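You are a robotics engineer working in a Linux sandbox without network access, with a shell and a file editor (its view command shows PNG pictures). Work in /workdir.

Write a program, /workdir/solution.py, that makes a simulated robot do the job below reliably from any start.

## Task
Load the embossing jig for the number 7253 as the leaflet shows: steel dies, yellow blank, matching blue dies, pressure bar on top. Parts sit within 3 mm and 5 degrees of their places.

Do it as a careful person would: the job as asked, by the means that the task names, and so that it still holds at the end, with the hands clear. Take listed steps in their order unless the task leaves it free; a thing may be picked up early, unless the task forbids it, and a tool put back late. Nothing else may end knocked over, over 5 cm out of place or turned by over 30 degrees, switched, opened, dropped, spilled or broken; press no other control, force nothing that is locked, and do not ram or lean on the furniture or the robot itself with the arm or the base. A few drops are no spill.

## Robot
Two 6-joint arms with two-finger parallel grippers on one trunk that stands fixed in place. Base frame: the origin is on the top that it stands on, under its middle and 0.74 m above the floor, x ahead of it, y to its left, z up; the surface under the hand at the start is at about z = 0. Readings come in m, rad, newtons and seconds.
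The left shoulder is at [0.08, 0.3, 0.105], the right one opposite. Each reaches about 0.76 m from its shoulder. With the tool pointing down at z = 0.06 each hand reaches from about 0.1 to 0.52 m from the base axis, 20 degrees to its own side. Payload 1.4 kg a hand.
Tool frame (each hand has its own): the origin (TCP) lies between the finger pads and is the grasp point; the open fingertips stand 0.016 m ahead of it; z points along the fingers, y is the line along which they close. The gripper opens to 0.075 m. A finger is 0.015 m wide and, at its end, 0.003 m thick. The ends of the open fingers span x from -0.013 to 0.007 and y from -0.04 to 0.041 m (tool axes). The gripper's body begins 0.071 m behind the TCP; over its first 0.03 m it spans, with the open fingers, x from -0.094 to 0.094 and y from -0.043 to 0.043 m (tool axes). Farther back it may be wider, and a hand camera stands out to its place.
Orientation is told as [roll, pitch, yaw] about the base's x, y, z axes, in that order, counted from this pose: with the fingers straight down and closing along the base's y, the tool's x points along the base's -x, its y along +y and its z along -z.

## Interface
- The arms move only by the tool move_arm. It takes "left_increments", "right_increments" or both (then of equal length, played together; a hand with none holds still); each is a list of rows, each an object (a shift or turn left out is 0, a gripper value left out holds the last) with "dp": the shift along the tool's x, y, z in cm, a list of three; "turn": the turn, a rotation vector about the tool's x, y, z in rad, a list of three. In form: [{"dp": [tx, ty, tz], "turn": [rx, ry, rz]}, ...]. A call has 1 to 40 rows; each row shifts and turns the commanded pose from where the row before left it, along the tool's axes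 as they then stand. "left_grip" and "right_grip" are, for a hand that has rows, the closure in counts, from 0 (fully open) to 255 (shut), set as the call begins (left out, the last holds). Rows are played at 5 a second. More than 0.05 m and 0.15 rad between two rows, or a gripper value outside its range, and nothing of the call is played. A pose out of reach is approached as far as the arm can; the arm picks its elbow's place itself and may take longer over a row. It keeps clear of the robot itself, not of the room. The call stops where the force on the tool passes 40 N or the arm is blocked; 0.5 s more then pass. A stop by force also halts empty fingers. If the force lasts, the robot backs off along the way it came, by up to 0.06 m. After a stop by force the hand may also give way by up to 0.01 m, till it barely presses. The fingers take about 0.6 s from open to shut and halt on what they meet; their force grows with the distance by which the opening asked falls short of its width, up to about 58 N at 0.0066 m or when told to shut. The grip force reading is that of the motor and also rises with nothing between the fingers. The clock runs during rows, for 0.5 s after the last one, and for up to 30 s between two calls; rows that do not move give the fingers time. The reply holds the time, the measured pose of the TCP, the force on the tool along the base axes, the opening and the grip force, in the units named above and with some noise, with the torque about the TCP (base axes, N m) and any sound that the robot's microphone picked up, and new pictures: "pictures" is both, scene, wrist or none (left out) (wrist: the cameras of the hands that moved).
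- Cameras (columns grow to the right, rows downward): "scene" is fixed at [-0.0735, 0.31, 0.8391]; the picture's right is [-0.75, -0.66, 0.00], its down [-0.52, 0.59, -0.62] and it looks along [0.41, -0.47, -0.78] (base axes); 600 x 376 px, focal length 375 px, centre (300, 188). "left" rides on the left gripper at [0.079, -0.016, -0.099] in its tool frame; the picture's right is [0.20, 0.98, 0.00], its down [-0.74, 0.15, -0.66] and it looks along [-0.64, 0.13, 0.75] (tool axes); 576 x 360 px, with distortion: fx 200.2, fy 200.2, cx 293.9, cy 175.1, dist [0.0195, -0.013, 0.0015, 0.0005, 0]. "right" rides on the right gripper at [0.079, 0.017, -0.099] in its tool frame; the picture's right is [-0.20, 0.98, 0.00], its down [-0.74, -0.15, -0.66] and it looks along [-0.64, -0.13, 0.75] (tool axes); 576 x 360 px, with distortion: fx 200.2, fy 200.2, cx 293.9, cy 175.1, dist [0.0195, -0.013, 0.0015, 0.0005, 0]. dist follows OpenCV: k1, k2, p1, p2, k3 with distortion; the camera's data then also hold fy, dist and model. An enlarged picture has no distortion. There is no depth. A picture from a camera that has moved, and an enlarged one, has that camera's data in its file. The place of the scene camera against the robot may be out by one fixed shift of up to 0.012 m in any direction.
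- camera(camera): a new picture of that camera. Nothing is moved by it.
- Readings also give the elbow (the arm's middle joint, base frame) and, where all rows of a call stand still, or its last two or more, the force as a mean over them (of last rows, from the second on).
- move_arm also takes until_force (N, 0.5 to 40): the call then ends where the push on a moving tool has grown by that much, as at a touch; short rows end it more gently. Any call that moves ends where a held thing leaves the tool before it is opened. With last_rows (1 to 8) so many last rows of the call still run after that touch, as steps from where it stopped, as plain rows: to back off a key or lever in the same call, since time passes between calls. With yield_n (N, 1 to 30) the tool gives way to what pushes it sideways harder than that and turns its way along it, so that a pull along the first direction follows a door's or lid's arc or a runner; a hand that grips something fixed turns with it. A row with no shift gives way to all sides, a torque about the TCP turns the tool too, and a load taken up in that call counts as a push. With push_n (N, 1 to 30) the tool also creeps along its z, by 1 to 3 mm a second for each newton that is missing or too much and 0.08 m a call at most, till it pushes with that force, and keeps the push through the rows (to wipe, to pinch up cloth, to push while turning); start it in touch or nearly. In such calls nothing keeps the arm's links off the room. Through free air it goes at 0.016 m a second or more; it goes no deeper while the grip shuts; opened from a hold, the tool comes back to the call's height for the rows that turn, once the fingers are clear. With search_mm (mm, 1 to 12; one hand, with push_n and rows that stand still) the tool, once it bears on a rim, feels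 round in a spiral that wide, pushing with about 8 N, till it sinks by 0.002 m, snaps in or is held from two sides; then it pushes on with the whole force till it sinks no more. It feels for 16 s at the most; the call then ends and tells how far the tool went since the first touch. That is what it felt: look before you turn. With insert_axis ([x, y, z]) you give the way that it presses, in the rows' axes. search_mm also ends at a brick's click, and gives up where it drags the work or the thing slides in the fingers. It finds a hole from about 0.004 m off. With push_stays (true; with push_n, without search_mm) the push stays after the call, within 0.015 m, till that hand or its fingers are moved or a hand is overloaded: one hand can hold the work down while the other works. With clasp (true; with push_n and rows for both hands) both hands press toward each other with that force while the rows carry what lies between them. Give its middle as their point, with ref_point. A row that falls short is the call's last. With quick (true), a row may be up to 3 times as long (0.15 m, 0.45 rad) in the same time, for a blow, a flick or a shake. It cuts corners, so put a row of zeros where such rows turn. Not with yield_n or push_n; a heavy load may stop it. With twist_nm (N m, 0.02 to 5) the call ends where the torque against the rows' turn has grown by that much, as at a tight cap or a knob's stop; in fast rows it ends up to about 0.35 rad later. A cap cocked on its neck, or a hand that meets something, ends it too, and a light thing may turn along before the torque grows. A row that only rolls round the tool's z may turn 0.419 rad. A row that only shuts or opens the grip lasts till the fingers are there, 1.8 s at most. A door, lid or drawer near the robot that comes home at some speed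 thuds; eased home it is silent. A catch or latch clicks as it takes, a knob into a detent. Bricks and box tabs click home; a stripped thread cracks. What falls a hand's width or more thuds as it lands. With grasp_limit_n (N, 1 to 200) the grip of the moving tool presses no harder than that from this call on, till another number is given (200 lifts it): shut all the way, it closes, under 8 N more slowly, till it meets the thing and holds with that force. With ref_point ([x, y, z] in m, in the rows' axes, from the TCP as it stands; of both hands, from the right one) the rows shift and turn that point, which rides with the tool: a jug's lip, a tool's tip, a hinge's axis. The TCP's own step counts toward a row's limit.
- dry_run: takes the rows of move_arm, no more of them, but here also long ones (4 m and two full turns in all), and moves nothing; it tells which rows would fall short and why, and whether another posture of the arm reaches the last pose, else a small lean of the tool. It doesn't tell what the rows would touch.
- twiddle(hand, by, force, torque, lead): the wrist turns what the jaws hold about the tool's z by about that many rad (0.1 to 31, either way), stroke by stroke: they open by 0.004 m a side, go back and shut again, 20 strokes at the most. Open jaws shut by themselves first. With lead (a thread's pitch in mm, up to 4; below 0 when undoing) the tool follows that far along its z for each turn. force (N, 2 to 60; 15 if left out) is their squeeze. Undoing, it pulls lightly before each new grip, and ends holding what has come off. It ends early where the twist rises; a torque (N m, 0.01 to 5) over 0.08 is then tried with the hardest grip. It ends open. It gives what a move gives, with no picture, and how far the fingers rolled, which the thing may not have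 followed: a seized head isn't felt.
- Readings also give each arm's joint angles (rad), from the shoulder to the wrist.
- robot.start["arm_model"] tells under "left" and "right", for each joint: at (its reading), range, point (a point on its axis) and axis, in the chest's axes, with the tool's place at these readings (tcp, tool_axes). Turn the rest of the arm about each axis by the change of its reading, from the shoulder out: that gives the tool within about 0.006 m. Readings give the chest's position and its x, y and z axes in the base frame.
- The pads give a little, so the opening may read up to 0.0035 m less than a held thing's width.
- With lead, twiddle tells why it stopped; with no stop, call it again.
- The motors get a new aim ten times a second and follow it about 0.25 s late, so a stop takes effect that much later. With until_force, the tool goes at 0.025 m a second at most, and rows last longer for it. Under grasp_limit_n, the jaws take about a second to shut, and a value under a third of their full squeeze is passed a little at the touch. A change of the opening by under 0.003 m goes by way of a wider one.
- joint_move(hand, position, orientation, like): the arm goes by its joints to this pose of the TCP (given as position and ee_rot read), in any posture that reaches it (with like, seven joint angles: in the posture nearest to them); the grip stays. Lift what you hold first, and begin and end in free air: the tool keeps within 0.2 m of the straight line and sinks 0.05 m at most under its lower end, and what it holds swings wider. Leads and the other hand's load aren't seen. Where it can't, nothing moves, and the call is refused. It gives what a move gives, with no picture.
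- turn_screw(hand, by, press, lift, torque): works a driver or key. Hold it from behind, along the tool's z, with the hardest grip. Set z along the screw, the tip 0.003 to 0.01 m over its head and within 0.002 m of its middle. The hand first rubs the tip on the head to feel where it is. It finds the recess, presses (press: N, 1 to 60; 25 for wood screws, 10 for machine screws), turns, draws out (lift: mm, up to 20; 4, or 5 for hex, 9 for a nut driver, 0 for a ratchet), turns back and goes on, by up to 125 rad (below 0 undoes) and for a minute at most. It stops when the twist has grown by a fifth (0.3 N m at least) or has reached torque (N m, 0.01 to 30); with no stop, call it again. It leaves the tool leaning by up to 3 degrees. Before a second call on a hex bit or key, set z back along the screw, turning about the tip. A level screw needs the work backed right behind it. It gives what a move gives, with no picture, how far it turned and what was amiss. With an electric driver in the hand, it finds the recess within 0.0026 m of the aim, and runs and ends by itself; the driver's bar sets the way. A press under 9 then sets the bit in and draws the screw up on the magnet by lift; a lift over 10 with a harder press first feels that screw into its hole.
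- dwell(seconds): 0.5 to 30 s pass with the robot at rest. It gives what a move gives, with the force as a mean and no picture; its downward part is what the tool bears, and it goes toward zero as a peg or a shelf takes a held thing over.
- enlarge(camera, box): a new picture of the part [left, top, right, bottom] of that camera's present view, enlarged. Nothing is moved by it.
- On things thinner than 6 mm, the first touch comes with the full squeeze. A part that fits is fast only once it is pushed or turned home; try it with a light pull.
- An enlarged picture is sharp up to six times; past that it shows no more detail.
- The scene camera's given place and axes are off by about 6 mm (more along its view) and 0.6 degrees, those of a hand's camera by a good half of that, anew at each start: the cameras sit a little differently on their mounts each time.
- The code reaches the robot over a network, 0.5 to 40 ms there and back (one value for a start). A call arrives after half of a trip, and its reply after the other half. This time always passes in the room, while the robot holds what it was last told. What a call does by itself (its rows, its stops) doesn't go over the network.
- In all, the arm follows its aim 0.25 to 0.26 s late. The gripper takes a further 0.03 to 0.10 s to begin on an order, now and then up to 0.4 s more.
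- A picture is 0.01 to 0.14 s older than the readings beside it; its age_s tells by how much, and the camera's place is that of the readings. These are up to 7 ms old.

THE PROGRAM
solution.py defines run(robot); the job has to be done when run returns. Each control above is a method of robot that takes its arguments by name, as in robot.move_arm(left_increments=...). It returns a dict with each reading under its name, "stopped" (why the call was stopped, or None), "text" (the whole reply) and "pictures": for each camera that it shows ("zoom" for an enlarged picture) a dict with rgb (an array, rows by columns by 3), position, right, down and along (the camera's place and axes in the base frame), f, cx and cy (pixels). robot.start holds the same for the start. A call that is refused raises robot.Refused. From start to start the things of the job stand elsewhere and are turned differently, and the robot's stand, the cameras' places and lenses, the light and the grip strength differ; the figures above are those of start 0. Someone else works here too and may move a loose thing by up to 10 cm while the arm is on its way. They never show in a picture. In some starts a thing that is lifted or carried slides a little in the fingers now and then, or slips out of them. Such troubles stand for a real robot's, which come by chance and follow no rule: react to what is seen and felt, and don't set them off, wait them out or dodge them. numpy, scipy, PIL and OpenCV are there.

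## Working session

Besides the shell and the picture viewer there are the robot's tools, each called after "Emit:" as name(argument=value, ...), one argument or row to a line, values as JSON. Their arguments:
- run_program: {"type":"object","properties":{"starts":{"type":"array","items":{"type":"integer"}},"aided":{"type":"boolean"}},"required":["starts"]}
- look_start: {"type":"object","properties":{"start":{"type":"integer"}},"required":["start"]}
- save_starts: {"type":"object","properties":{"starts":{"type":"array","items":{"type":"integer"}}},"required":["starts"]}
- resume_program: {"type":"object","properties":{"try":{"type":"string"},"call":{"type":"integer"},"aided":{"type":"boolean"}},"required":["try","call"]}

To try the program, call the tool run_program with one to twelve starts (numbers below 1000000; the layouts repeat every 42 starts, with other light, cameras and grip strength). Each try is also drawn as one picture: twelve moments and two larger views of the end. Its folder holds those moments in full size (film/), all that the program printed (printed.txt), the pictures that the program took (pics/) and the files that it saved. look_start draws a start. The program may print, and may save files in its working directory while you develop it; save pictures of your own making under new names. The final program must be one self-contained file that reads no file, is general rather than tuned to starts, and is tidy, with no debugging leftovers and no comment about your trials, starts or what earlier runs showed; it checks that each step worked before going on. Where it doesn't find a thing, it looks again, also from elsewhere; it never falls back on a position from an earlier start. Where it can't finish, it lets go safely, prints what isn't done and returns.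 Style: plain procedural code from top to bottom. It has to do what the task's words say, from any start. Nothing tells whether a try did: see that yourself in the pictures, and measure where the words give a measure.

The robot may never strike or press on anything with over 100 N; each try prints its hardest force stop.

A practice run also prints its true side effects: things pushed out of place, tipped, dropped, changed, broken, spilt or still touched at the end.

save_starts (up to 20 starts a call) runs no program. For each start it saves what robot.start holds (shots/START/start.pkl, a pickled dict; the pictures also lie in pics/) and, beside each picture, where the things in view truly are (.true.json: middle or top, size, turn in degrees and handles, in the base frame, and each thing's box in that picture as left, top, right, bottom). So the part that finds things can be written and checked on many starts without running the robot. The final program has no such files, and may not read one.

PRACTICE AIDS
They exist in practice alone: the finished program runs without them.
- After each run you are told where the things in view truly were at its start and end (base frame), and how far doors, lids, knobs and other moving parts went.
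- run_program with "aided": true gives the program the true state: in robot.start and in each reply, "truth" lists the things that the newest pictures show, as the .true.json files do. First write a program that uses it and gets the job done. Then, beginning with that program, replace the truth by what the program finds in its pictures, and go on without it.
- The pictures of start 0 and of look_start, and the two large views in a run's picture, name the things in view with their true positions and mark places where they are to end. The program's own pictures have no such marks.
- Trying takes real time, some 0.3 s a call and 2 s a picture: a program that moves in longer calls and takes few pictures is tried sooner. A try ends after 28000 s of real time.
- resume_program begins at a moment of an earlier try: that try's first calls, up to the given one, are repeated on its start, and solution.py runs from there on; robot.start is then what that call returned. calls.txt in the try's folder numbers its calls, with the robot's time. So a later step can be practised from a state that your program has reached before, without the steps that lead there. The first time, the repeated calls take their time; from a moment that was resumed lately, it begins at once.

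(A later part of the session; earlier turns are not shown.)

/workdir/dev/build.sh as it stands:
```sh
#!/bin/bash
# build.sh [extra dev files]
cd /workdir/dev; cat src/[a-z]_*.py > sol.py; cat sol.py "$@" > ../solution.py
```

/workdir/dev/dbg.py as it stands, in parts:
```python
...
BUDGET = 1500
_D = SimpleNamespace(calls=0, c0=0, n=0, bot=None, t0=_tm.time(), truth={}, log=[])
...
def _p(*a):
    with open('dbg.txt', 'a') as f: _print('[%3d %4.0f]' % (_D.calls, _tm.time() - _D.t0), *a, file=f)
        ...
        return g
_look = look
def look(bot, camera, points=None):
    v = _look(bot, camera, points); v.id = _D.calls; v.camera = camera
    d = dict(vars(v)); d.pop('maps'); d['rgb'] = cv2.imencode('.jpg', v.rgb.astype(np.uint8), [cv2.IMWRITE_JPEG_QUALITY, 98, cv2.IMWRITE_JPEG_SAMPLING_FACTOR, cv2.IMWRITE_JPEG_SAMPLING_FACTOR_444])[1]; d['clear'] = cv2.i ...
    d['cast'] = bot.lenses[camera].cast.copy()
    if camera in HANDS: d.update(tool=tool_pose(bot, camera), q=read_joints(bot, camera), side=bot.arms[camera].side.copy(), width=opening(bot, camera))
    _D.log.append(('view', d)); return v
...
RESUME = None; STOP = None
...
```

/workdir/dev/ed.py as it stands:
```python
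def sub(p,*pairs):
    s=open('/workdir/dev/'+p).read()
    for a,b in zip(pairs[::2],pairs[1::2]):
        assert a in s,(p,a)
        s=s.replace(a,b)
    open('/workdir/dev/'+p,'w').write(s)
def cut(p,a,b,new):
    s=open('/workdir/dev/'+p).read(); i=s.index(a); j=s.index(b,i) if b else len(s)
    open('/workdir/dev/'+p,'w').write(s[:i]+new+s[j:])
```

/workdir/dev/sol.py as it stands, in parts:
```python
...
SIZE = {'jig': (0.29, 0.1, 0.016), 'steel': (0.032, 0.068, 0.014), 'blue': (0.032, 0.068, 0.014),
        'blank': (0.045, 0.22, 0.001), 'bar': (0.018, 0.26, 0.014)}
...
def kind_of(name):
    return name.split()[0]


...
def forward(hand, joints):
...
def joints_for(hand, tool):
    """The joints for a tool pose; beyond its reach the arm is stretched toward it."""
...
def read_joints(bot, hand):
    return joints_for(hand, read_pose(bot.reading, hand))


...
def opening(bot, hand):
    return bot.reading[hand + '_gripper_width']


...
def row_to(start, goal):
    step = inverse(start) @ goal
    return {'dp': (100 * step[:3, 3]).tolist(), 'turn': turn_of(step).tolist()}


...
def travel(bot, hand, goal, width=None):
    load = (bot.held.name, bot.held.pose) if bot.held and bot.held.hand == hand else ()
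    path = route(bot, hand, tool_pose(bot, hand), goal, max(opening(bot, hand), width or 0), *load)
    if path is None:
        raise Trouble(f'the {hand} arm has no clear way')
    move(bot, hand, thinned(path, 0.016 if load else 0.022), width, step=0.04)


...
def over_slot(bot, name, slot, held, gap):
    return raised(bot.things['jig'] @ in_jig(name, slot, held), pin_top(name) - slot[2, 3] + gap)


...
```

```bash
cd /workdir/dev; python3 - <<'E'
from ed import *
sub('dbg.py',"_look = look\n","""_play = play
def play(bot, hand, rows, width=None, **o):
    try: _play(bot, hand, rows, width, **o)
    finally: _D.log.append(('move', dict(id=_D.calls, hand=hand, rows=len(rows), cmd=joints_for(hand, bot.arms[hand].command), q=read_joints(bot, hand), F=bot.reading[hand + '_contact_force'], w=opening(bot, hand), t=bot.reading['time_s'], by=_sys._getframe(2).f_code.co_name)))
_look = look
""","    d['cast'] =","    d['truth'] = getattr(_D, 'last_truth', None); d['cast'] =")
E
cat > opt.py <<'E'
VERBOSE=1; STOP='steel 5'; BUDGET=160; RESUME='/workdir/runs/012_start2/state_steel2.pkl'
def insert(bot, slot):
    held = bot.held
    name, hand, lever = held.name, held.hand, SIZE[kind_of(held.name)][1] / 2.4
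    travel(bot, hand, over_slot(bot, name, slot, held.pose, 0.03))
    arm = bot.arms[hand]; np.set_printoptions(precision=2)
    q = joints_for(hand, arm.command); last = read_joints(bot, hand)
    def step(d, rest=1):
        nonlocal q, last
        q = q + np.radians(d); c = forward(hand, q)
        play(bot, hand, [row_to(arm.command, c)] + [{}] * rest); arm.command = c
        r = read_joints(bot, hand); _p('d', np.array(d, float), 'dq', np.degrees(r - last), 'lag', np.degrees(q - r)); last = r
    step([0] * 6, 5)
    d = np.array([.1, .2, -.2, .1, .1, .1])
    for k in (9, -14, 12, -9):
        for i in range(abs(k)): step(np.sign(k) * d)
    step([0] * 6, 5); step([0] * 6, 15)
    for k in (6, -8, 8): 
        step(np.sign(k) * d * abs(k)); step([0] * 6, 3)
        for i in range(3): step(np.sign(k) * d * .5)
    raise SystemExit
E
./build.sh dbg.py opt.py
```

```text
(no output)
```

Emit:
resume_program(
  try="012_start2",
  call=116,
)

```text
start 2: the program ran to its end; ended at 288 s after 99 calls; force stops 0; side effects: np lower is still touched; picture: runs/014_start2/film.png
truly, at the start (base frame, m): embossing jig middle [0.345, -0.03, 0.036], turned -90.0 degrees; plate blank middle [0.488, 0.168, 0.019], turned -99.0 degrees; pressure bar middle [0.506, -0.163, 0.007], turned 79.0 degrees; steel die middle [0.214, 0.048, 0.008], turned -68.0 degrees; steel die middle [0.294, 0.262, 0.008], turned 113.0 degrees; steel die middle [0.318, 0.177, 0.008], turned 118.0 degrees; steel die middle [0.174, 0.17, 0.008], turned 170.0 degrees; nylon die middle [0.121, -0.067, 0.007], turned -36.0 degrees; nylon die middle [0.257, -0.323, 0.007], turned 179.0 degrees; nylon die middle [0.293, -0.459, 0.007], turned 149.0 degrees; nylon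 die middle [0.214, -0.018, 0.007], turned 94.0 degrees; wooden batten middle [0.488, 0.168, 0.009], turned -99.0 degrees; reflective tape roll middle [0.61, 0.43, 0.013], turned -180.0 degrees; reflective tape roll middle [0.62, -0.46, 0.013], turned 180.0 degrees; reflective tape roll middle [0.71, 0.38, 0.013], turned 180.0 degrees; reflective tape roll middle [0.62, 0.55, 0.013], turned -180.0 degrees
truly, at the end (base frame, m): embossing jig middle [0.345, -0.03, 0.036], turned -90.0 degrees; plate blank middle [0.488, 0.168, 0.019], turned -99.0 degrees; pressure bar middle [0.506, -0.163, 0.007], turned 79.0 degrees; steel die middle [0.345, 0.045, 0.029], turned -90.0 degrees; steel die middle [0.343, -0.002, 0.083], turned -90.0 degrees; steel die middle [0.318, 0.177, 0.008], turned 118.0 degrees; steel die middle [0.174, 0.17, 0.008], turned 170.0 degrees; nylon die middle [0.121, -0.067, 0.007], turned -36.0 degrees; nylon die middle [0.257, -0.323, 0.007], turned 179.0 degrees; nylon die middle [0.293, -0.459, 0.007], turned 149.0 degrees; nylon die middle [0.214, -0.018, 0.007], turned 94.0 degrees; wooden batten middle [0.488, 0.168, 0.009], turned -99.0 degrees; embossing leaflet middle [0.668, -0.01, 0.133], turned -94.0 degrees
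[121] steel 2: the steel 2 does not lie where it was seen.
```

```bash
cd /workdir/runs/014_start2; grep " dq " dbg.txt | sed -E 's/^\[[^]]*\] d \[[^ ]* *([^ ]*) +([^ ]*)[^]]*\]/\2/' | sed -E 's/ +/ /g' | cut -c1-110
```

```text
0. dq [-0. 0.04 -0.08 0.04 0. 0. ] lag [-0.29 -0.13 -0.49 -0.09 -0.13 0.37]
0.2 dq [-0. 0.1 -0.05 0.04 0.08 0.01] lag [-0.19 -0.03 -0.64 -0.03 -0.11 0.46]
0.2 dq [ 0.08 0.06 0.06 -0.03 -0.06 0.16] lag [-0.16 0.11 -0.9 0.1 0.06 0.4 ]
0.2 dq [-0.01 0.11 -0.06 0.05 0.1 0.18] lag [-0.06 0.2 -1.03 0.15 0.06 0.31]
0.2 dq [ 0.11 0.17 -0.08 -0.02 -0.08 0.01] lag [-0.07 0.23 -1.15 0.27 0.24 0.4 ]
0.2 dq [-0. 0.44 -0.59 0.32 0.01 0.19] lag [ 0.04 -0.01 -0.77 0.05 0.33 0.31]
0.2 dq [-0.01 0.17 -0.2 0.18 0.31 0.24] lag [ 0.15 0.02 -0.77 -0.03 0.12 0.17]
0.2 dq [ 0.1 0.13 -0.01 -0. 0.04 0.03] lag [ 0.15 0.09 -0.96 0.07 0.18 0.24]
0.2 dq [ 0.02 0. -0. -0. -0. -0.02] lag [ 0.23 0.29 -1.16 0.17 0.29 0.36]
0.2 dq [ 0.06 0.31 -0.16 -0.04 0.2 0.34] lag [ 0.27 0.17 -1.2 0.31 0.19 0.11]
0.2 dq [-0.01 -0. -0.22 0.23 0. 0.01] lag [ 0.18 -0.02 -0.78 -0.02 0.09 0. ]
0.2 dq [-0.03 0.02 -0.08 0.06 0. 0.03] lag [ 0.11 -0.25 -0.5 -0.18 -0.02 -0.12]
0.2 dq [-0.07 -0.01 0.02 -0.01 -0.01 -0.05] lag [ 0.08 -0.43 -0.32 -0.27 -0.11 -0.18]
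0.2 dq [-0.09 -0.1 0.16 -0.18 -0.03 0.02] lag [ 0.07 -0.54 -0.27 -0.19 -0.18 -0.3 ]
0.2 dq [ 0.07 0.12 -0.22 0.18 -0.25 -0.28] lag [-0.11 -0.86 0.15 -0.47 -0.04 -0.12]
0.2 dq [ 0.01 -0.02 0.03 -0.01 -0. -0.01] lag [-0.22 -1.04 0.32 -0.56 -0.14 -0.21]
0.2 dq [-0.14 -0.07 0.1 -0.04 0. 0.02] lag [-0.18 -1.17 0.41 -0.63 -0.24 -0.33]
0.2 dq [ 0.02 -0.11 0.71 -0.45 -0.11 -0.11] lag [-0.3 -1.26 -0.1 -0.28 -0.23 -0.31]
0.2 dq [-0.05 -0.05 0.28 -0.07 -0.02 -0.04] lag [-0.34 -1.41 -0.18 -0.31 -0.31 -0.37]
0.2 dq [-0.07 -0.1 -0.08 0.2 -0.16 -0.32] lag [-0.37 -1.51 0.1 -0.6 -0.25 -0.15]
0.2 dq [-0.1 0. 0.02 -0.02 0. 0.04] lag [-0.37 -1.71 0.29 -0.68 -0.36 -0.29]
0.2 dq [-0.04 -0.38 0.54 -0.34 -0.18 -0.25] lag [-0.43 -1.53 -0.06 -0.44 -0.27 -0.14]
0.2 dq [-0.06 -0.05 -0.07 0.13 -0.01 -0.05] lag [-0.47 -1.67 0.22 -0.67 -0.37 -0.18]
0.2 dq [-0.22 -0.22 0.1 -0.06 -0.16 -0.08] lag [-0.36 -1.65 0.31 -0.71 -0.3 -0.2 ]
0.2 dq [ 0.04 0.05 -0.05 -0.01 -0.02 -0.15] lag [-0.29 -1.5 0.16 -0.6 -0.18 0.05]
0.2 dq [ 0. -0.11 0.27 -0.28 0.05 0.04] lag [-0.19 -1.19 -0.31 -0.22 -0.14 0.1 ]
0.2 dq [0.04 0. 0.04 0.04 0.01 0.08] lag [-0.14 -1. -0.55 -0.16 -0.04 0.12]
0.2 dq [ 0.08 -0.04 0.06 -0.02 -0.01 -0.08] lag [-0.11 -0.76 -0.81 -0.04 0.07 0.3 ]
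0.2 dq [ 0.05 0. 0.01 -0.04 0.07 0.23] lag [-0.06 -0.56 -1.02 0.11 0.09 0.17]
0.2 dq [ 0.06 0.03 -0.09 0.06 0.01 0.05] lag [-0.02 -0.39 -1.13 0.14 0.19 0.21]
0.2 dq [ 0.06 0.12 -0.72 0.44 -0.07 0.04] lag [ 0.02 -0.31 -0.61 -0.2 0.35 0.27]
0.2 dq [ 0.04 0.04 -0.19 -0.01 0. -0.06] lag [ 0.08 -0.15 -0.62 -0.09 0.45 0.43]
0.2 dq [ 0.01 0.25 -0.37 0.26 0.29 0.11] lag [ 0.17 -0.2 -0.45 -0.25 0.26 0.42]
0.2 dq [ 0.12 0.08 -0.05 0.06 -0.05 0.29] lag [ 0.15 -0.08 -0.59 -0.22 0.41 0.23]
0.2 dq [ 0.07 0.21 -0.05 0.01 -0. 0.06] lag [ 0.18 -0.09 -0.75 -0.12 0.51 0.27]
0.2 dq [ 0.03 0.16 -0.21 0.2 0.31 0.31] lag [ 0.25 -0.05 -0.74 -0.23 0.3 0.06]
0.2 dq [ 0.01 0. -0.03 -0.02 -0.03 0.05] lag [ 0.14 -0.26 -0.51 -0.31 0.23 -0.09]
0.2 dq [-0.04 0.01 -0.07 0.05 -0.01 -0.07] lag [ 0.08 -0.47 -0.25 -0.46 0.14 -0.11]
0.2 dq [-0.04 -0. 0.03 -0.02 0. 0.04] lag [ 0.02 -0.67 -0.07 -0.53 0.03 -0.25]
0.2 dq [-0.1 0.01 -0.01 0. -0. -0.02] lag [ 0.02 -0.88 0.14 -0.64 -0.06 -0.34]
0.2 dq [-0.07 0.04 -0.08 0.03 -0.02 -0.16] lag [-0.01 -1.12 0.43 -0.77 -0.14 -0.28]
0.2 dq [-0.07 -0.08 0.51 -0.43 0. 0.01] lag [-0.04 -1.24 0.12 -0.44 -0.25 -0.39]
0.2 dq [ 0.03 0.02 -0.04 0.04 -0.22 -0.13] lag [-0.17 -1.46 0.36 -0.58 -0.12 -0.36]
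0.2 dq [ 0.03 -0.12 0.61 -0.2 -0.06 0. ] lag [-0.3 -1.53 -0.05 -0.47 -0.16 -0.46]
0.2 dq [-0.08 -0.06 -0.03 0.1 -0.18 -0.43] lag [-0.32 -1.68 0.18 -0.68 -0.09 -0.13]
0. dq [ 0.01 0.02 0.02 -0.04 -0. -0.01] lag [-0.33 -1.69 0.16 -0.64 -0.09 -0.12]
0. dq [-0.03 -0.02 -0.02 0.04 0. 0.03] lag [-0.3 -1.68 0.18 -0.68 -0.09 -0.15]
1.2 dq [ 0.31 0.13 -0.11 0.04 0.06 0.2 ] lag [-0.02 -0.6 -0.91 -0.11 0.45 0.25]
0. dq [-0.04 -0.06 0.07 -0.08 0.09 0.03] lag [ 0.03 -0.54 -0.98 -0.04 0.36 0.22]
0.1 dq [ 0.02 0.03 -0.04 0.03 0.19 0.21] lag [ 0.06 -0.47 -1.04 -0.01 0.22 0.06]
0.1 dq [-0.01 0.02 -0.05 0.03 0. 0.01] lag [ 0.12 -0.39 -1.09 0. 0.27 0.1 ]
0.1 dq [-0.01 -0.1 0.13 -0.1 0.09 -0. ] lag [ 0.18 -0.19 -1.31 0.15 0.23 0.15]
1.6 dq [-0.24 -0.11 0.09 -0.06 -0.39 -0.26] lag [-0.38 -1.67 0.19 -0.59 -0.17 -0.38]
0. dq [0. 0. 0. 0. 0. 0.] lag [-0.38 -1.67 0.19 -0.59 -0.17 -0.38]
0.1 dq [-0.02 0. -0. 0. 0. 0.02] lag [-0.41 -1.77 0.29 -0.64 -0.23 -0.45]
0.1 dq [-0.02 -0.22 0.18 -0.14 -0.19 -0.33] lag [-0.44 -1.65 0.22 -0.55 -0.08 -0.17]
0.1 dq [-0.08 -0.19 0.31 -0.12 0.01 0.08] lag [-0.41 -1.56 0. -0.48 -0.14 -0.3 ]
1.6 dq [ 0.26 0.27 -0.84 0.7 0.45 0.36] lag [ 0.13 -0.23 -0.75 -0.37 0.21 0.14]
0. dq [-0.04 -0.05 0.04 -0.07 0.09 0.02] lag [ 0.16 -0.19 -0.79 -0.3 0.12 0.11]
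0.1 dq [ 0.08 0.08 -0.11 -0.02 -0.13 -0.08] lag [ 0.14 -0.17 -0.78 -0.23 0.3 0.24]
0.1 dq [ 0. -0.01 -0.01 0.03 0.01 0.11] lag [ 0.19 -0.06 -0.87 -0.21 0.34 0.18]
0.1 dq [ 0.01 -0.03 0.01 -0.06 0.08 -0.02] lag [ 0.22 0.07 -0.98 -0.1 0.3 0.25]
```

```bash
cd /workdir/dev; wc src/*.py; cat src/a_geometry.py src/b_vision.py
```

```text
  165   989  7096 src/a_geometry.py
  369  2640 20300 src/b_vision.py
  166   896  7639 src/c_motion.py
  285  1864 14267 src/d_plan.py
  198  1225  9482 src/e_job.py
  228  1225 10229 src/f_run.py
 1411  8839 69013 total
"""Loads the embossing jig: steel dies, yellow blank, blue dies, pressure bar.

The hand cameras find the things and measure their poses by fitting edge models to the pictures. Each part is
picked up, turned or handed over by way of the table where the arms need that, steered over its pins by sight
and lowered. Lengths are in metres, angles in radians, poses are 4 x 4 matrices in the base frame.
"""
from functools import lru_cache
from itertools import product
from types import SimpleNamespace

import cv2
import numpy as np
from scipy.spatial.transform import Rotation

# ---------------------------------------------------------------- the things
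# A thing's frame has its origin under its middle. A part's x runs across it and its y along it, toward the top
# of the digit. The jig's x runs along it and its y away from the yellow stripe.

NUMBER = '7253'
ORDER = ['steel ' + d for d in NUMBER] + ['blank'] + ['blue ' + d for d in NUMBER] + ['bar']
SIZE = {'jig': (0.29, 0.1, 0.016), 'steel': (0.032, 0.068, 0.014), 'blue': (0.032, 0.068, 0.014),
        'blank': (0.045, 0.22, 0.001), 'bar': (0.018, 0.26, 0.014)}
COLOUR = {'jig': 'green', 'steel': 'grey', 'blue': 'blue', 'blank': 'yellow', 'bar': 'red'}
SEAT = {'steel': 0.016, 'blank': 0.032, 'blue': 0.033, 'bar': 0.047}
FEET, BATTEN, RELIEF, PIN_TOP, POST_TOP = 0.005, 0.018, 0.002, 0.045, 0.0655
# Holes as (y, radius); pins and posts as (x, y, radius, radius of the tip, top).
HOLES = {'steel': [(0.026, 0.00325), (-0.026, 0.00235)], 'blue': [(0.026, 0.00325), (-0.026, 0.00235)],
         'bar': [(0.117, 0.0055), (-0.117, 0.0055)]}
PINS = [(x, y, radius, tip, PIN_TOP) for x in (-0.075, -0.025, 0.025, 0.075)
        for y, radius, tip in ((0.026, 0.0027, 0.0021), (-0.026, 0.00175, 0.0013))]
PINS += [(x, 0.0, 0.00465, 0.0037, POST_TOP) for x in (-0.117, 0.117)]
# Outlines of the digits, anticlockwise, in tenths of a millimetre.
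DIGITS = {
    '7': """102,149 -102,149 -102,100 45,100 2,33 -32,-29 -53,-94 -58,-149 3,-149 7,-103 18,-57 30,-25 52,21
            102,102""",
    '2': """-57,138 -73,127 -87,111 -97,88 -100,69 -44,65 -35,86 -24,99 -7,105 10,105 23,101 34,91 39,78 39,55
            32,38 23,26 3,6 -51,-38 -90,-84 -104,-109 -104,-149 103,-149 103,-104 -33,-104 -19,-79 9,-54 62,-11
            86,19 94,34 98,51 97,87 89,109 81,120 65,134 49,142 20,150 -25,148""",
    '5': """-88,149 -98,-16 -42,-16 -33,-7 -18,1 -9,3 15,1 30,-7 39,-18 46,-38 46,-57 38,-82 26,-94 10,-101
            -11,-102 -32,-95 -41,-86 -50,-68 -106,-73 -101,-95 -93,-110 -76,-128 -47,-143 -17,-150 13,-150
            43,-142 71,-127 88,-109 98,-92 105,-69 106,-28 98,1 85,21 73,32 54,43 26,50 -4,49 -41,34 -36,106
            89,106 89,149""",
    '3': """12,150 -24,147 -56,137 -84,113 -93,98 -99,69 -45,65 -37,86 -25,97 -10,103 3,103 23,98 31,90 38,74
            36,49 22,33 8,27 -31,24 -31,-21 7,-21 32,-31 44,-48 45,-69 39,-86 23,-99 -5,-103 -30,-94 -42,-80
            -48,-63 -105,-67 -102,-85 -93,-106 -84,-119 -63,-136 -37,-146 -19,-150 29,-148 59,-139 76,-128
            89,-115 103,-80 104,-59 101,-41 88,-19 76,-9 44,5 76,23 87,36 96,63 96,83 84,115 67,132 45,143"""}
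DIGITS = {d: np.array([p.split(',') for p in text.split()], float) / 1e4 for d, text in DIGITS.items()}

# ---------------------------------------------------------------- the arms
# Joints: turn of the base, shoulder, elbow, wrist pitch, wrist side tilt, roll.

HANDS = ('left', 'right')
SIDE = {'left': 1, 'right': -1}
BASE = {hand: np.array([0.06, 0.3 * SIDE[hand], 0.105]) for hand in HANDS}
SHOULDER, UPPER_ARM, FOREARM, KINK, WRIST = 0.02, 0.264, np.hypot(0.245, 0.06), np.arctan2(0.06, 0.245), 0.074
TOOL = np.array([0.044, 0.0, 0.1663])
LIMITS = np.array([[-2.58, 2.58], [-1.536, 2.059], [KINK + 0.15, 3.054], [-1.536, 1.536], [-1.535, 1.535],
                   [-2.059, 2.059]])
DOWN = np.diag([-1.0, 1.0, -1.0])
FRICTION = np.radians([0.08, 0.42, 0.45, 0.17, 0.14, 0.15])
OPEN = 0.075


def rotation(vector):
    return cv2.Rodrigues(np.asarray(vector, float).reshape(3, 1))[0]


def turn_of(matrix):
    return Rotation.from_matrix(matrix[:3, :3]).as_rotvec()


def rx(angle):
    return rotation([angle, 0, 0])


def ry(angle):
    return rotation([0, angle, 0])


def rz(angle):
    return rotation([0, 0, angle])


def pose(axes=np.eye(3), place=(0, 0, 0)):
    result = np.eye(4)
    result[:3, :3], result[:3, 3] = axes, place
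    return result


def inverse(frame):
    return pose(frame[:3, :3].T, -frame[:3, :3].T @ frame[:3, 3])


def apply(frame, points):
    return np.asarray(points, float) @ frame[:3, :3].T + frame[:3, 3]


def raised(frame, height):
    return pose(frame[:3, :3], frame[:3, 3] + [0, 0, height])


def yaw_of(frame):
    return np.arctan2(frame[1, 0], frame[0, 0])


def tilt_of(frame):
    return np.arccos(np.clip(frame[2, 2], -1, 1))


def lying(x, y, z, yaw):
    return pose(rz(yaw), [x, y, z])


def wrap(angle):
    return (angle + np.pi) % (2 * np.pi) - np.pi


def unit(vectors):
    return vectors / (np.linalg.norm(vectors, axis=-1, keepdims=True) + 1e-12)


def ramp(value, zero, one):
    return np.clip((value - zero) / (one - zero), 0, 1)


def kind_of(name):
    return name.split()[0]


def corners(name, margin=0.0):
    width, length, height = SIZE[kind_of(name)]
    return np.array(list(product((-width / 2 - margin, width / 2 + margin),
                                 (-length / 2 - margin, length / 2 + margin), (0, height))))


def slots(name):
    """The poses in the jig's frame that are right for a part."""
    kind = kind_of(name)
    if kind in ('steel', 'blue'):
        return [lying(0.05 * (NUMBER.index(name[-1]) - 1.5), 0, SEAT[kind], 0)]
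    return [lying(0, 0, SEAT[kind], yaw) for yaw in (np.pi / 2, -np.pi / 2)]


def forward(hand, joints):
    base, shoulder, elbow, wrist, side, roll = joints
    forearm, pitch = shoulder + elbow - KINK, shoulder + elbow + wrist - np.pi
    out = SHOULDER + UPPER_ARM * np.sin(shoulder) + FOREARM * np.sin(forearm) - WRIST * np.sin(pitch)
    up = UPPER_ARM * np.cos(shoulder) + FOREARM * np.cos(forearm) - WRIST * np.cos(pitch)
    axes = rz(base) @ ry(pitch) @ rx(side) @ rz(roll) @ DOWN
    return pose(axes, BASE[hand] + [out * np.cos(base), out * np.sin(base), up] + axes @ TOOL)


def joints_for(hand, tool):
    """The joints for a tool pose; beyond its reach the arm is stretched toward it."""
    wrist = tool[:3, 3] - tool[:3, :3] @ TOOL - BASE[hand]
    base = np.arctan2(wrist[1], wrist[0])
    axes = rz(-base) @ tool[:3, :3] @ DOWN
    side, pitch = -np.arcsin(np.clip(axes[1, 2], -1, 1)), np.arctan2(axes[0, 2], axes[2, 2])
    out, up = np.hypot(wrist[0], wrist[1]) - SHOULDER + WRIST * np.sin(pitch), wrist[2] + WRIST * np.cos(pitch)
    bend = np.arccos(np.clip((out ** 2 + up ** 2 - UPPER_ARM ** 2 - FOREARM ** 2) / (2 * UPPER_ARM * FOREARM), -1, 1))
    shoulder = np.arctan2(out, up) - np.arctan2(FOREARM * np.sin(bend), UPPER_ARM + FOREARM * np.cos(bend))
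    return np.array([base, shoulder, bend + KINK, np.pi + pitch - shoulder - bend - KINK, side,
                     np.arctan2(axes[1, 0], axes[1, 1])])


# ---------------------------------------------------------------- pictures

def picture_pose(picture):
    u, _, vt = np.linalg.svd(np.array([picture['right'], picture['down'], picture['along']], float).T)
    return pose(u @ vt, picture['position'])


def make_view(picture, camera_pose, cast):
    """A picture with its camera and a map for each colour; the table sets the white balance, kept in cast."""
    rgb = picture['rgb'].astype(np.float32)
    log = np.log(cv2.GaussianBlur(rgb, (0, 0), 0.7) + 6)
    u, v, light = log[..., 0] - log[..., 1], log[..., 2] - log[..., 1], log.mean(2)
    wood = (u > 0.15) & (u < 0.6) & (v < -0.15) & (v > -0.65) & (log[..., 1] > 3.6)
    if wood.mean() > 0.3:
        cast[:] = np.clip([np.median(u[wood]) - 0.33, np.median(v[wood]) + 0.38], -0.1, 0.1)
    u, v = u - cast[0], v - cast[1]
    light = light - (np.median(light[wood]) if wood.mean() > 0.08 else np.log(100))
    neutral = ramp(np.maximum(abs(u - 0.02), abs(v + 0.03)), 0.22, 0.13)
    maps = {'green': ramp(-u - v, 0.1, 0.24) * ramp(u, 0.14, 0.02) * ramp(v, -0.7, -0.55),
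            'yellow': ramp(v, -0.6, -0.85) * ramp(u, 0.5, 0.38) * ramp(light, -0.35, -0.1),
            'red': ramp(u + 0.85 * v, 0.18, 0.4) * ramp(u, 0.3, 0.45),
            'blue': ramp(v - u, 0.25, 0.55),
            'grey': neutral * ramp(light, 0.5, 0.25),
            'white': neutral * ramp(light, 0.15, 0.45),
            'table': ramp(u, 0.14, 0.22) * ramp(v, -0.14, -0.24) * ramp(v, -0.8, -0.65) * ramp(u + 0.85 * v, 0.3, 0.18)}
    return SimpleNamespace(rgb=rgb, maps={name: m.astype(np.float32) for name, m in maps.items()}, pose=camera_pose,
                           f=picture['f'], centre=np.array([picture['cx'], picture['cy']]),
                           clear=np.ones(rgb.shape[:2], np.float32))


def project(view, points):
    local = (np.asarray(points) - view.pose[:3, 3]) @ view.pose[:3, :3]
    return view.f * local[..., :2] / np.maximum(local[..., 2:], 1e-3) + view.centre


def sample(image, pixels):
    at = np.clip(pixels - 0.5, -1e4, 1e4).astype(np.float32)
    return cv2.remap(image, at[..., 0], at[..., 1], cv2.INTER_LINEAR)


def cover(view, points):
    """Marks what a convex body hides in the picture."""
    local = (points - view.pose[:3, 3]) @ view.pose[:3, :3]
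    pixels = np.clip(project(view, points[local[:, 2] > 0.005]), -2e4, 2e4).astype(np.int32)
    if len(pixels) > 2:
        cv2.fillConvexPoly(view.clear, cv2.convexHull(pixels), 0)


def cover_hand(view, tool, opening):
    sections = [(0.017, -0.009, 0.009, 0.005), (-0.005, -0.016, 0.014, 0.010), (-0.048, -0.05, 0.025, 0.03),
                (-0.075, -0.09, 0.025, 0.03)]
    for side, pair in product((-1, 1), zip(sections, sections[1:])):
        cover(view, apply(tool, [(x, side * (opening / 2 + y), z) for z, back, front, thick in pair
                                 for x in (back, front) for y in (-0.001, thick)]))
    cover(view, apply(tool, list(product((-0.1, 0.03), (-0.07, 0.07), (-0.069, -0.16)))))


# ---------------------------------------------------------------- edge models and their fit

def trace(polygon, z, step, trim=0.0):
    """Points along an anticlockwise polygon, with their outward normals."""
    points, normals = [], []
    for a, b in zip(polygon, np.roll(polygon, -1, 0)):
        length, along = np.linalg.norm(b - a) - 2 * trim, unit(b - a)
        count = max(1, round(length / step))
        for s in trim + (np.arange(count) + 0.5) / count * length:
            points.append([*(a + along * s), z])
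            normals.append([along[1], -along[0], 0])
    return np.array(points), np.array(normals)


def rectangle(width, length):
    return np.array([(-1, -1), (1, -1), (1, 1), (-1, 1)]) * [width / 2, length / 2]


@lru_cache(None)
def outlines(name):
    kind = kind_of(name)
    width, length, height = SIZE[kind]
    lines = {'top': trace(rectangle(width, length), height, 0.002 if kind in ('steel', 'blue') else 0.003, 0.004)}
    if kind == 'jig':
        lines['stripe'] = trace(rectangle(0.2, 0.006) + [0, -0.045], height, 0.003, 0.001)
    if kind in HOLES:
        ring = np.array([[np.cos(a), np.sin(a), 0] for a in np.arange(20) * np.pi / 10])
        lines['holes'] = (np.vstack([[0, y, height] + radius * ring for y, radius in HOLES[kind]]),
                          np.vstack([-ring, -ring]))
    if kind == 'steel':
        lines['digit'] = trace(DIGITS[name[-1]], height + RELIEF, 0.0015)
    if kind == 'blue':
        points, normals = trace(DIGITS[name[-1]], height, 0.0015, 0.0002)
        lines['digit'] = (points + 0.00095 * normals, -normals)
    return lines


def pin_edges(eye):
    points, tangents, normals = [], [], []
    for x, y, radius, tip, top in PINS:
        if np.hypot(x - eye[0], y - eye[1]) > 0.4 * (eye[2] - top):
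            away = unit(np.array([x - eye[0], y - eye[1], 0]))
            across = np.array([away[1], -away[0], 0])
            for side, depth in product((-1, 1), (0.0035, 0.005, 0.007, 0.009)):
                points.append([x, y, top - depth] + side * radius * across)
                tangents.append([0, 0, 1])
                normals.append(side * across)
            for angle in (-0.5, -0.17, 0.17, 0.5):
                normals.append(away * np.cos(angle) + across * np.sin(angle))
                points.append([x, y, top] + tip * normals[-1])
                tangents.append(np.cross([0, 0, 1], normals[-1]))
    return [np.reshape(rows, (-1, 3)) for rows in (points, tangents, normals)]


def edges(name, eye, pinned=False):
    """What a thing shows to an eye in its frame: (points, tangents, normals away from the colour, colour, rule)."""
    kind, lines = kind_of(name), outlines(name)
    colour, rounding = COLOUR[kind], 0.0012 if kind == 'jig' else 0.0

    def flat(points, normals, shade, rule):
        return points, np.cross([0, 0, 1], normals), normals, shade, rule

    points, normals = lines['top']
    near, tangents = ((eye - points) * normals).sum(1) > 0, np.cross([0, 0, 1], normals)
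    rim = points - rounding * (normals + [0, 0, 1])
    rim[near, 2] = 0.6 * rounding
    out = unit(np.cross(tangents, rim - eye))
    out *= np.sign((out * (normals + np.outer(np.where(near, -1, 1), [0, 0, 1]))).sum(1))[:, None]
    rim += rounding * out
    found = [(rim[part], tangents[part], out[part], colour, rule) for part, rule in ((~near, 'rim'), (near, 'foot'))]
    if kind == 'jig':
        return found + [flat(*lines['stripe'], 'yellow', 'rim'), (*pin_edges(eye), 'green', 'pin')]
    if kind != 'blank':
        found.append(flat(points[near], normals[near], colour, 'crease'))
    if kind in HOLES and not pinned:
        found.append(flat(*lines['holes'], colour, 'hole'))
    if kind == 'blue':
        found.append(flat(*lines['digit'], colour, 'hole'))
    if kind == 'steel':
        points, normals = lines['digit']
        far = ((eye - points) * normals).sum(1) < 0.1 * eye[2]
        found.append(flat(points[far], normals[far], 'white', 'rim'))
    return found


def hidden(points, eye, name, frame):
    """Which points a part at this frame hides from the eye."""
    box = corners(name, 0.0015)
    start, end = apply(inverse(frame), points), apply(inverse(frame), eye)
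    times = (np.array([box.min(0), box.max(0) + [0, 0, 0.001]])[:, None] - start) / (end - start + 1e-9)
    return np.maximum(times.min(0).max(1), 0) < np.minimum(times.max(0).min(1), 1)


def seek(view, pixels, normals, colour, rule, reach):
    """How far along its normal each edge lies in the picture, and how sure that is."""
    steps = np.arange(-np.ceil(reach) - 4, np.ceil(reach) + 4.01, 0.5)
    at = pixels[:, None] + normals[:, None] * steps[None, :, None]
    rgb, member = sample(view.rgb, at), sample(view.maps[colour], at)
    inner, outer, light = member[:, 3:-13], member[:, 13:-3], rgb.mean(2) + 8
    slope, drop = np.linalg.norm(rgb[:, 9:-7] - rgb[:, 7:-9], axis=2), np.log(light[:, 4:-12] / light[:, 12:-4])
    if rule == 'hole':
        likely = inner * ramp(drop, 0.05, 0.3)
    elif rule == 'crease':
        likely = inner * ramp(abs(drop), 0.03, 0.2)
    elif rule == 'pin':
        likely = (1 - inner) * np.maximum(outer, ramp(drop, 0.1, 0.4))
    elif (colour, rule) == ('grey', 'foot'):
        likely = ramp(-drop, 0.05, 0.3) * (1 - outer)
    else:
        likely = inner * (1 - outer)
    steps, contrast = steps[8:-8], slope / (light[:, 8:-8] + 20)
    peak = np.zeros(slope.shape, bool)
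    peak[:, 1:-1] = (slope[:, 1:-1] >= slope[:, :-2]) & (slope[:, 1:-1] > slope[:, 2:]) & (contrast[:, 1:-1] > 0.03)
    score = peak * likely * np.sqrt(np.minimum(contrast, 0.5)) * np.exp(-0.7 * (steps / reach) ** 2)
    row, best = np.arange(len(score)), np.clip(score.argmax(1), 2, len(steps) - 3)
    hump = np.stack([slope[row, best + d] for d in range(-2, 3)], 1)
    hump = np.maximum(hump - 0.5 * hump[:, 2:3], 0) + 1e-9
    sure = (score[row, best] > 0) * likely[row, best] * ramp(contrast[row, best], 0.02, 0.12)
    return steps[best] + 0.5 * hump @ np.arange(-2, 3) / hump.sum(1), sure * (0.5 if rule == 'foot' else 1)


def edge_rows(view, name, frame, reach, riders, screens):
    """For each visible edge point: how a motion of the thing shifts it in the picture, its offset, its weight."""
    eye, rows = view.pose[:3, 3], [np.zeros((0, 8))]
    pieces = {name: frame, **{part: frame @ seat for part, seat in riders.items()}}
    for piece, where in pieces.items():
        for points, tangents, normals, colour, rule in edges(piece, apply(inverse(where), eye), piece != name):
            if not len(points):
                continue
            world = apply(where, points)
            pixels = project(view, world)
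            seen = sample(view.clear, pixels[None])[0] > 0.99
            for other, there in {**pieces, **screens}.items():
                if other not in (piece, 'jig') and seen.any():
                    seen &= ~hidden(world, eye, other, there)
            if not seen.any():
                continue
            world, pixels, axes = world[seen], pixels[seen], where[:3, :3].T
            along = unit(project(view, world + 1e-4 * tangents[seen] @ axes) - pixels)
            across = np.c_[along[:, 1], -along[:, 0]]
            across *= np.sign(((project(view, world + 1e-4 * normals[seen] @ axes) - pixels) * across).sum(1))[:, None]
            local = (world - eye) @ view.pose[:3, :3]
            shift = np.c_[across, -(across * local[:, :2]).sum(1) / local[:, 2]] * view.f / local[:, 2:]
            shift = shift @ view.pose[:3, :3].T
            rows.append(np.c_[shift, np.cross(world - frame[:3, 3], shift),
                              np.transpose(seek(view, pixels, across, colour, rule, reach))])
    return np.vstack(rows)


def fit(views, name, guess, spread, doubt, riders={}, screens={}):
    """The pose near the guess at which a thing's edges lie on those in the pictures.

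    spread is how far it may be shifted along and turned about the guess's axes, doubt how far its edges may be.
    riders are parts that sit on the thing (in its frame), screens are parts that may hide it.
    """
    frame, axes = guess.copy(), np.kron(np.eye(2), guess[:3, :3])
    prior = axes @ np.diag(1 / np.square(spread)) @ axes.T
    scales = [view.f / np.linalg.norm(view.pose[:3, 3] - guess[:3, 3]) for view in views]
    for level in doubt * 0.65 ** np.arange(int(np.log(doubt * max(scales) / 2) / np.log(1 / 0.65)) + 3):
        reaches = [np.clip(level * scale, 2, 40) for scale in scales]
        blocks = [edge_rows(view, name, frame, reach, riders, screens) for view, reach in zip(views, reaches)]
        rows, reach = np.vstack(blocks), np.repeat(reaches, [len(block) for block in blocks])
        if len(rows) < 30:
            return SimpleNamespace(pose=guess, quality=0.0)
        slopes, offsets, sure = rows[:, :6], rows[:, 6], rows[:, 7]
        done, step = np.r_[frame[:3, 3] - guess[:3, 3], turn_of(frame[:3, :3] @ guess[:3, :3].T)], np.zeros(6)
        for width in (0.6, 0.4, 0.3, 0.2, 0.2):
            weight = sure / (1 + ((offsets - slopes @ step) / (width * reach)) ** 2) ** 2 * 4 / reach ** 2
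            information = slopes.T @ (slopes * weight[:, None])
            step = np.linalg.solve(information + prior, slopes.T @ (weight * offsets) - prior @ done)
        frame = pose(rotation(step[3:]) @ frame[:3, :3], frame[:3, 3] + step[:3])
    good = (sure > 0.15) & (abs(offsets - slopes @ step) < 1)
    return SimpleNamespace(pose=frame, quality=good.mean(), count=good.sum(),
                           error=np.linalg.inv(information + np.eye(6)))


# ---------------------------------------------------------------- finding things in a picture

def ground(centre, half, step, z):
    """A grid of points on a level plane; its rows run along y and its columns along x."""
    x, y = (c + np.arange(-round(h / step), round(h / step) + 1) * step for c, h in zip(centre, half))
    return np.dstack([*np.meshgrid(x, y), np.full((len(y), len(x)), z)])


def disc(diameter):
    return cv2.getStructuringElement(cv2.MORPH_ELLIPSE, (diameter | 1,) * 2)


def overhead(view, image, grid):
    """An image of the view as it lies on the grid, without what is hidden or seen too flat."""
    rays = grid - view.pose[:3, 3]
    steep = -rays[..., 2] > 0.3 * np.linalg.norm(rays, axis=2)
    return sample(image * view.clear, project(view, grid)) * steep


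def long_guesses(view, name, z):
    """Poses of the patches that have the colour and the size of the jig, the blank or the bar."""
    grid = ground((0.4, 0), (0.6, 1.0), 0.002, z + SIZE[name][2] / 2)
    patch = (overhead(view, view.maps[COLOUR[name]], grid) > 0.5).astype(np.uint8)
    patch = cv2.morphologyEx(patch, cv2.MORPH_CLOSE, disc(9))
    guesses, (short, long) = [], sorted(SIZE[name][:2])
    for contour in cv2.findContours(patch, cv2.RETR_EXTERNAL, cv2.CHAIN_APPROX_SIMPLE)[0]:
        (x, y), (a, b), angle = cv2.minAreaRect(grid[contour[:, 0, 1], contour[:, 0, 0], :2].astype(np.float32))
        if 0.8 < max(a, b) / long < 1.3 and 0.7 * short < min(a, b) < 1.25 * short + 0.025:
            yaw = np.radians(angle) + (0 if (a > b) == (name == 'jig') else np.pi / 2)
            guesses += [lying(x, y, z, yaw + flip) for flip in ((0, np.pi) if name == 'jig' else (0,))]
    return guesses


def long_match(view, name, guess):
    """The guess, shifted and turned a little so that the thing's top covers most of its colour."""
    width, length, height = SIZE[name]
    grid, ranked = ground((0, 0), (width / 2 + 0.04, length / 2 + 0.04), 0.002, height), []
    for turn in np.arange(-0.12, 0.13, 0.03):
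        frame = guess @ pose(rz(turn))
        votes = overhead(view, 2 * view.maps[COLOUR[name]] - 1, apply(frame, grid)).astype(np.float32)
        score = cv2.blur(votes, (round(width / 0.002) | 1, round(length / 0.002) | 1), borderType=cv2.BORDER_CONSTANT)
        score = score - 0.3 * np.linalg.norm(grid[..., :2], axis=2) - 0.02 * abs(turn)
        ranked.append((score.max(), frame @ pose(place=grid.reshape(-1, 3)[score.argmax()] * [1, 1, 0])))
    return max(ranked, key=lambda entry: entry[0])[1]


def turned_patch(polygon, degrees, step, half):
    """A picture, 2 * half + 1 pixels wide, of a polygon turned about its middle."""
    points = polygon @ rz(np.radians(degrees))[:2, :2].T / step + half
    return cv2.fillPoly(np.zeros((2 * half + 1,) * 2, np.float32), [np.round(points * 16).astype(np.int32)], 1.0, shift=4)


def die_spots(view, kind):
    """Places within the arms' reach where a patch of a die's size and colour lies on the bare table."""
    grid, maps = ground((0.42, 0), (0.42, 1.05), 0.003, 0.012), view.maps
    shade = np.minimum(maps['grey'] + maps['white'], 1) if kind == 'steel' else maps['blue']
    body, table, score = overhead(view, shade, grid), overhead(view, maps['table'], grid), 0
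    for degrees in range(0, 180, 15):
        top, gap, wide = (turned_patch(rectangle(0.026 + more, 0.06 + more), degrees, 0.003, 20)
                          for more in (0, 0.024, 0.04))
        around = cv2.filter2D(table, -1, (wide - gap) / (wide - gap).sum())
        score = np.maximum(score, cv2.filter2D(body, -1, top / top.sum()) * ramp(around, 0.5, 0.85))
    score *= np.min([np.linalg.norm(grid[..., :2] - base[:2], axis=2) for base in BASE.values()], 0) < 0.8
    score, spots = score * (score >= cv2.dilate(score, disc(13))), []
    while score.max() > 0.35 and len(spots) < 6:
        spots.append(grid.reshape(-1, 3)[score.argmax()] * [1, 1, 0])
        score *= np.linalg.norm(grid - spots[-1], axis=2) > 0.04
    return spots


@lru_cache(None)
def die_pattern(name, degrees):
    """A die's top at 1 mm a pixel: how bright the body, the digit and the surroundings are, and where it is."""
    top, digit, mask = (turned_patch(polygon, degrees, 0.001, 40)
                        for polygon in (rectangle(0.031, 0.067), DIGITS[name[-1]], rectangle(0.044, 0.08)))
    pattern = top - digit * (2 if kind_of(name) == 'steel' else 1.5)
    pattern = cv2.GaussianBlur(pattern, (0, 0), 1.0)
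    pattern = (pattern - pattern[mask > 0].mean()) * mask
    return pattern / np.linalg.norm(pattern)


def die_guess(view, kind, spot):
    """The name and pose of the die that matches the picture best around a spot."""
    grid = ground(spot[:2], (0.07, 0.07), 0.001, spot[2] + 0.015)
    body = overhead(view, view.maps[COLOUR[kind]], grid)
    if kind == 'steel':
        face = body - overhead(view, view.maps['white'], grid)
    else:
        blue = overhead(view, view.rgb[..., 2], grid)
        top = np.percentile(blue[body > 0.5], 70) if (body > 0.5).any() else 255
        face = body * ramp(blue, 0.4 * top + 1, 0.9 * top + 2)
    ranked = []
    for digit, degrees in product(NUMBER, range(0, 360, 8)):
        match = cv2.matchTemplate(face.astype(np.float32), die_pattern(f'{kind} {digit}', degrees), cv2.TM_CCORR)
        _, score, _, (column, row) = cv2.minMaxLoc(match)
        ranked.append((score, digit, degrees, *grid[row + 40, column + 40, :2]))
    _, digit, degrees, x, y = max(ranked)
    return f'{kind} {digit}', lying(x, y, spot[2], np.radians(degrees))


def read_digit(view, kind, frame):
    """(agreement, name, pose) of the digit that a die at this pose shows, upright or upside down."""
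    grid, readings = ground((0, 0), (0.013, 0.018), 0.0005, 0.0155 if kind == 'steel' else 0.014), []
    for digit, flip in product(NUMBER, (0, np.pi)):
        turned = frame @ pose(rz(flip))
        pixels = project(view, apply(turned, grid))
        seen = sample(view.clear, pixels) > 0.99
        shape = cv2.fillPoly(np.zeros(grid.shape[:2], np.float32),
                             [np.round((DIGITS[digit] + [0.013, 0.018]) * 2000).astype(np.int32)], 1.0)
        if kind == 'blue':
            shape = -cv2.dilate(shape, disc(5))
        light, shape = sample(view.rgb[..., 2], pixels)[seen], cv2.GaussianBlur(shape, (0, 0), 1.5)[seen]
        agreement = unit(light - light.mean()) @ unit(shape - shape.mean()) if seen.mean() > 0.6 else 0.0
        readings.append((agreement, f'{kind} {digit}', turned))
    return max(readings, key=lambda reading: reading[0])


def fingertip(view, point):
    """The direction, in the camera's axes, of a fingertip that shows against the table near this point."""
    size = int(0.016 * view.f / np.linalg.norm(point - view.pose[:3, 3]))
    left, top = np.maximum(project(view, point) - size, 0).astype(int)
    window = np.s_[top:top + 2 * size, left:left + 2 * size]
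    table, warmth = view.maps['table'][window] > 0.5, view.rgb[window][..., 0] - view.rgb[window][..., 2]
    if table.mean() < 0.4:
        return None
    cool = cv2.resize(warmth, None, fx=4, fy=4, interpolation=cv2.INTER_CUBIC) < 0.55 * np.median(warmth[table])
    labels = cv2.connectedComponents(cool.astype(np.uint8))[1]
    rows, columns = np.nonzero(labels == 1 + np.bincount(labels[-1], minlength=2)[1:].argmax())
    millimetre = size / 4
    widths = [np.sum(rows == rows.min(initial=10000) + int(depth * millimetre)) / millimetre for depth in (1, 4, 7)]
    if not (1.5 < widths[0] < 4 and 3 < widths[1] < 8 and 5 < widths[2] < 12):
        return None
    pixel = [left + (columns[rows < rows.min() + 1.3 * millimetre].mean() + 0.5) / 4, top + rows.min() / 4]
    return unit(np.r_[(pixel - view.centre) / view.f, 1])
```

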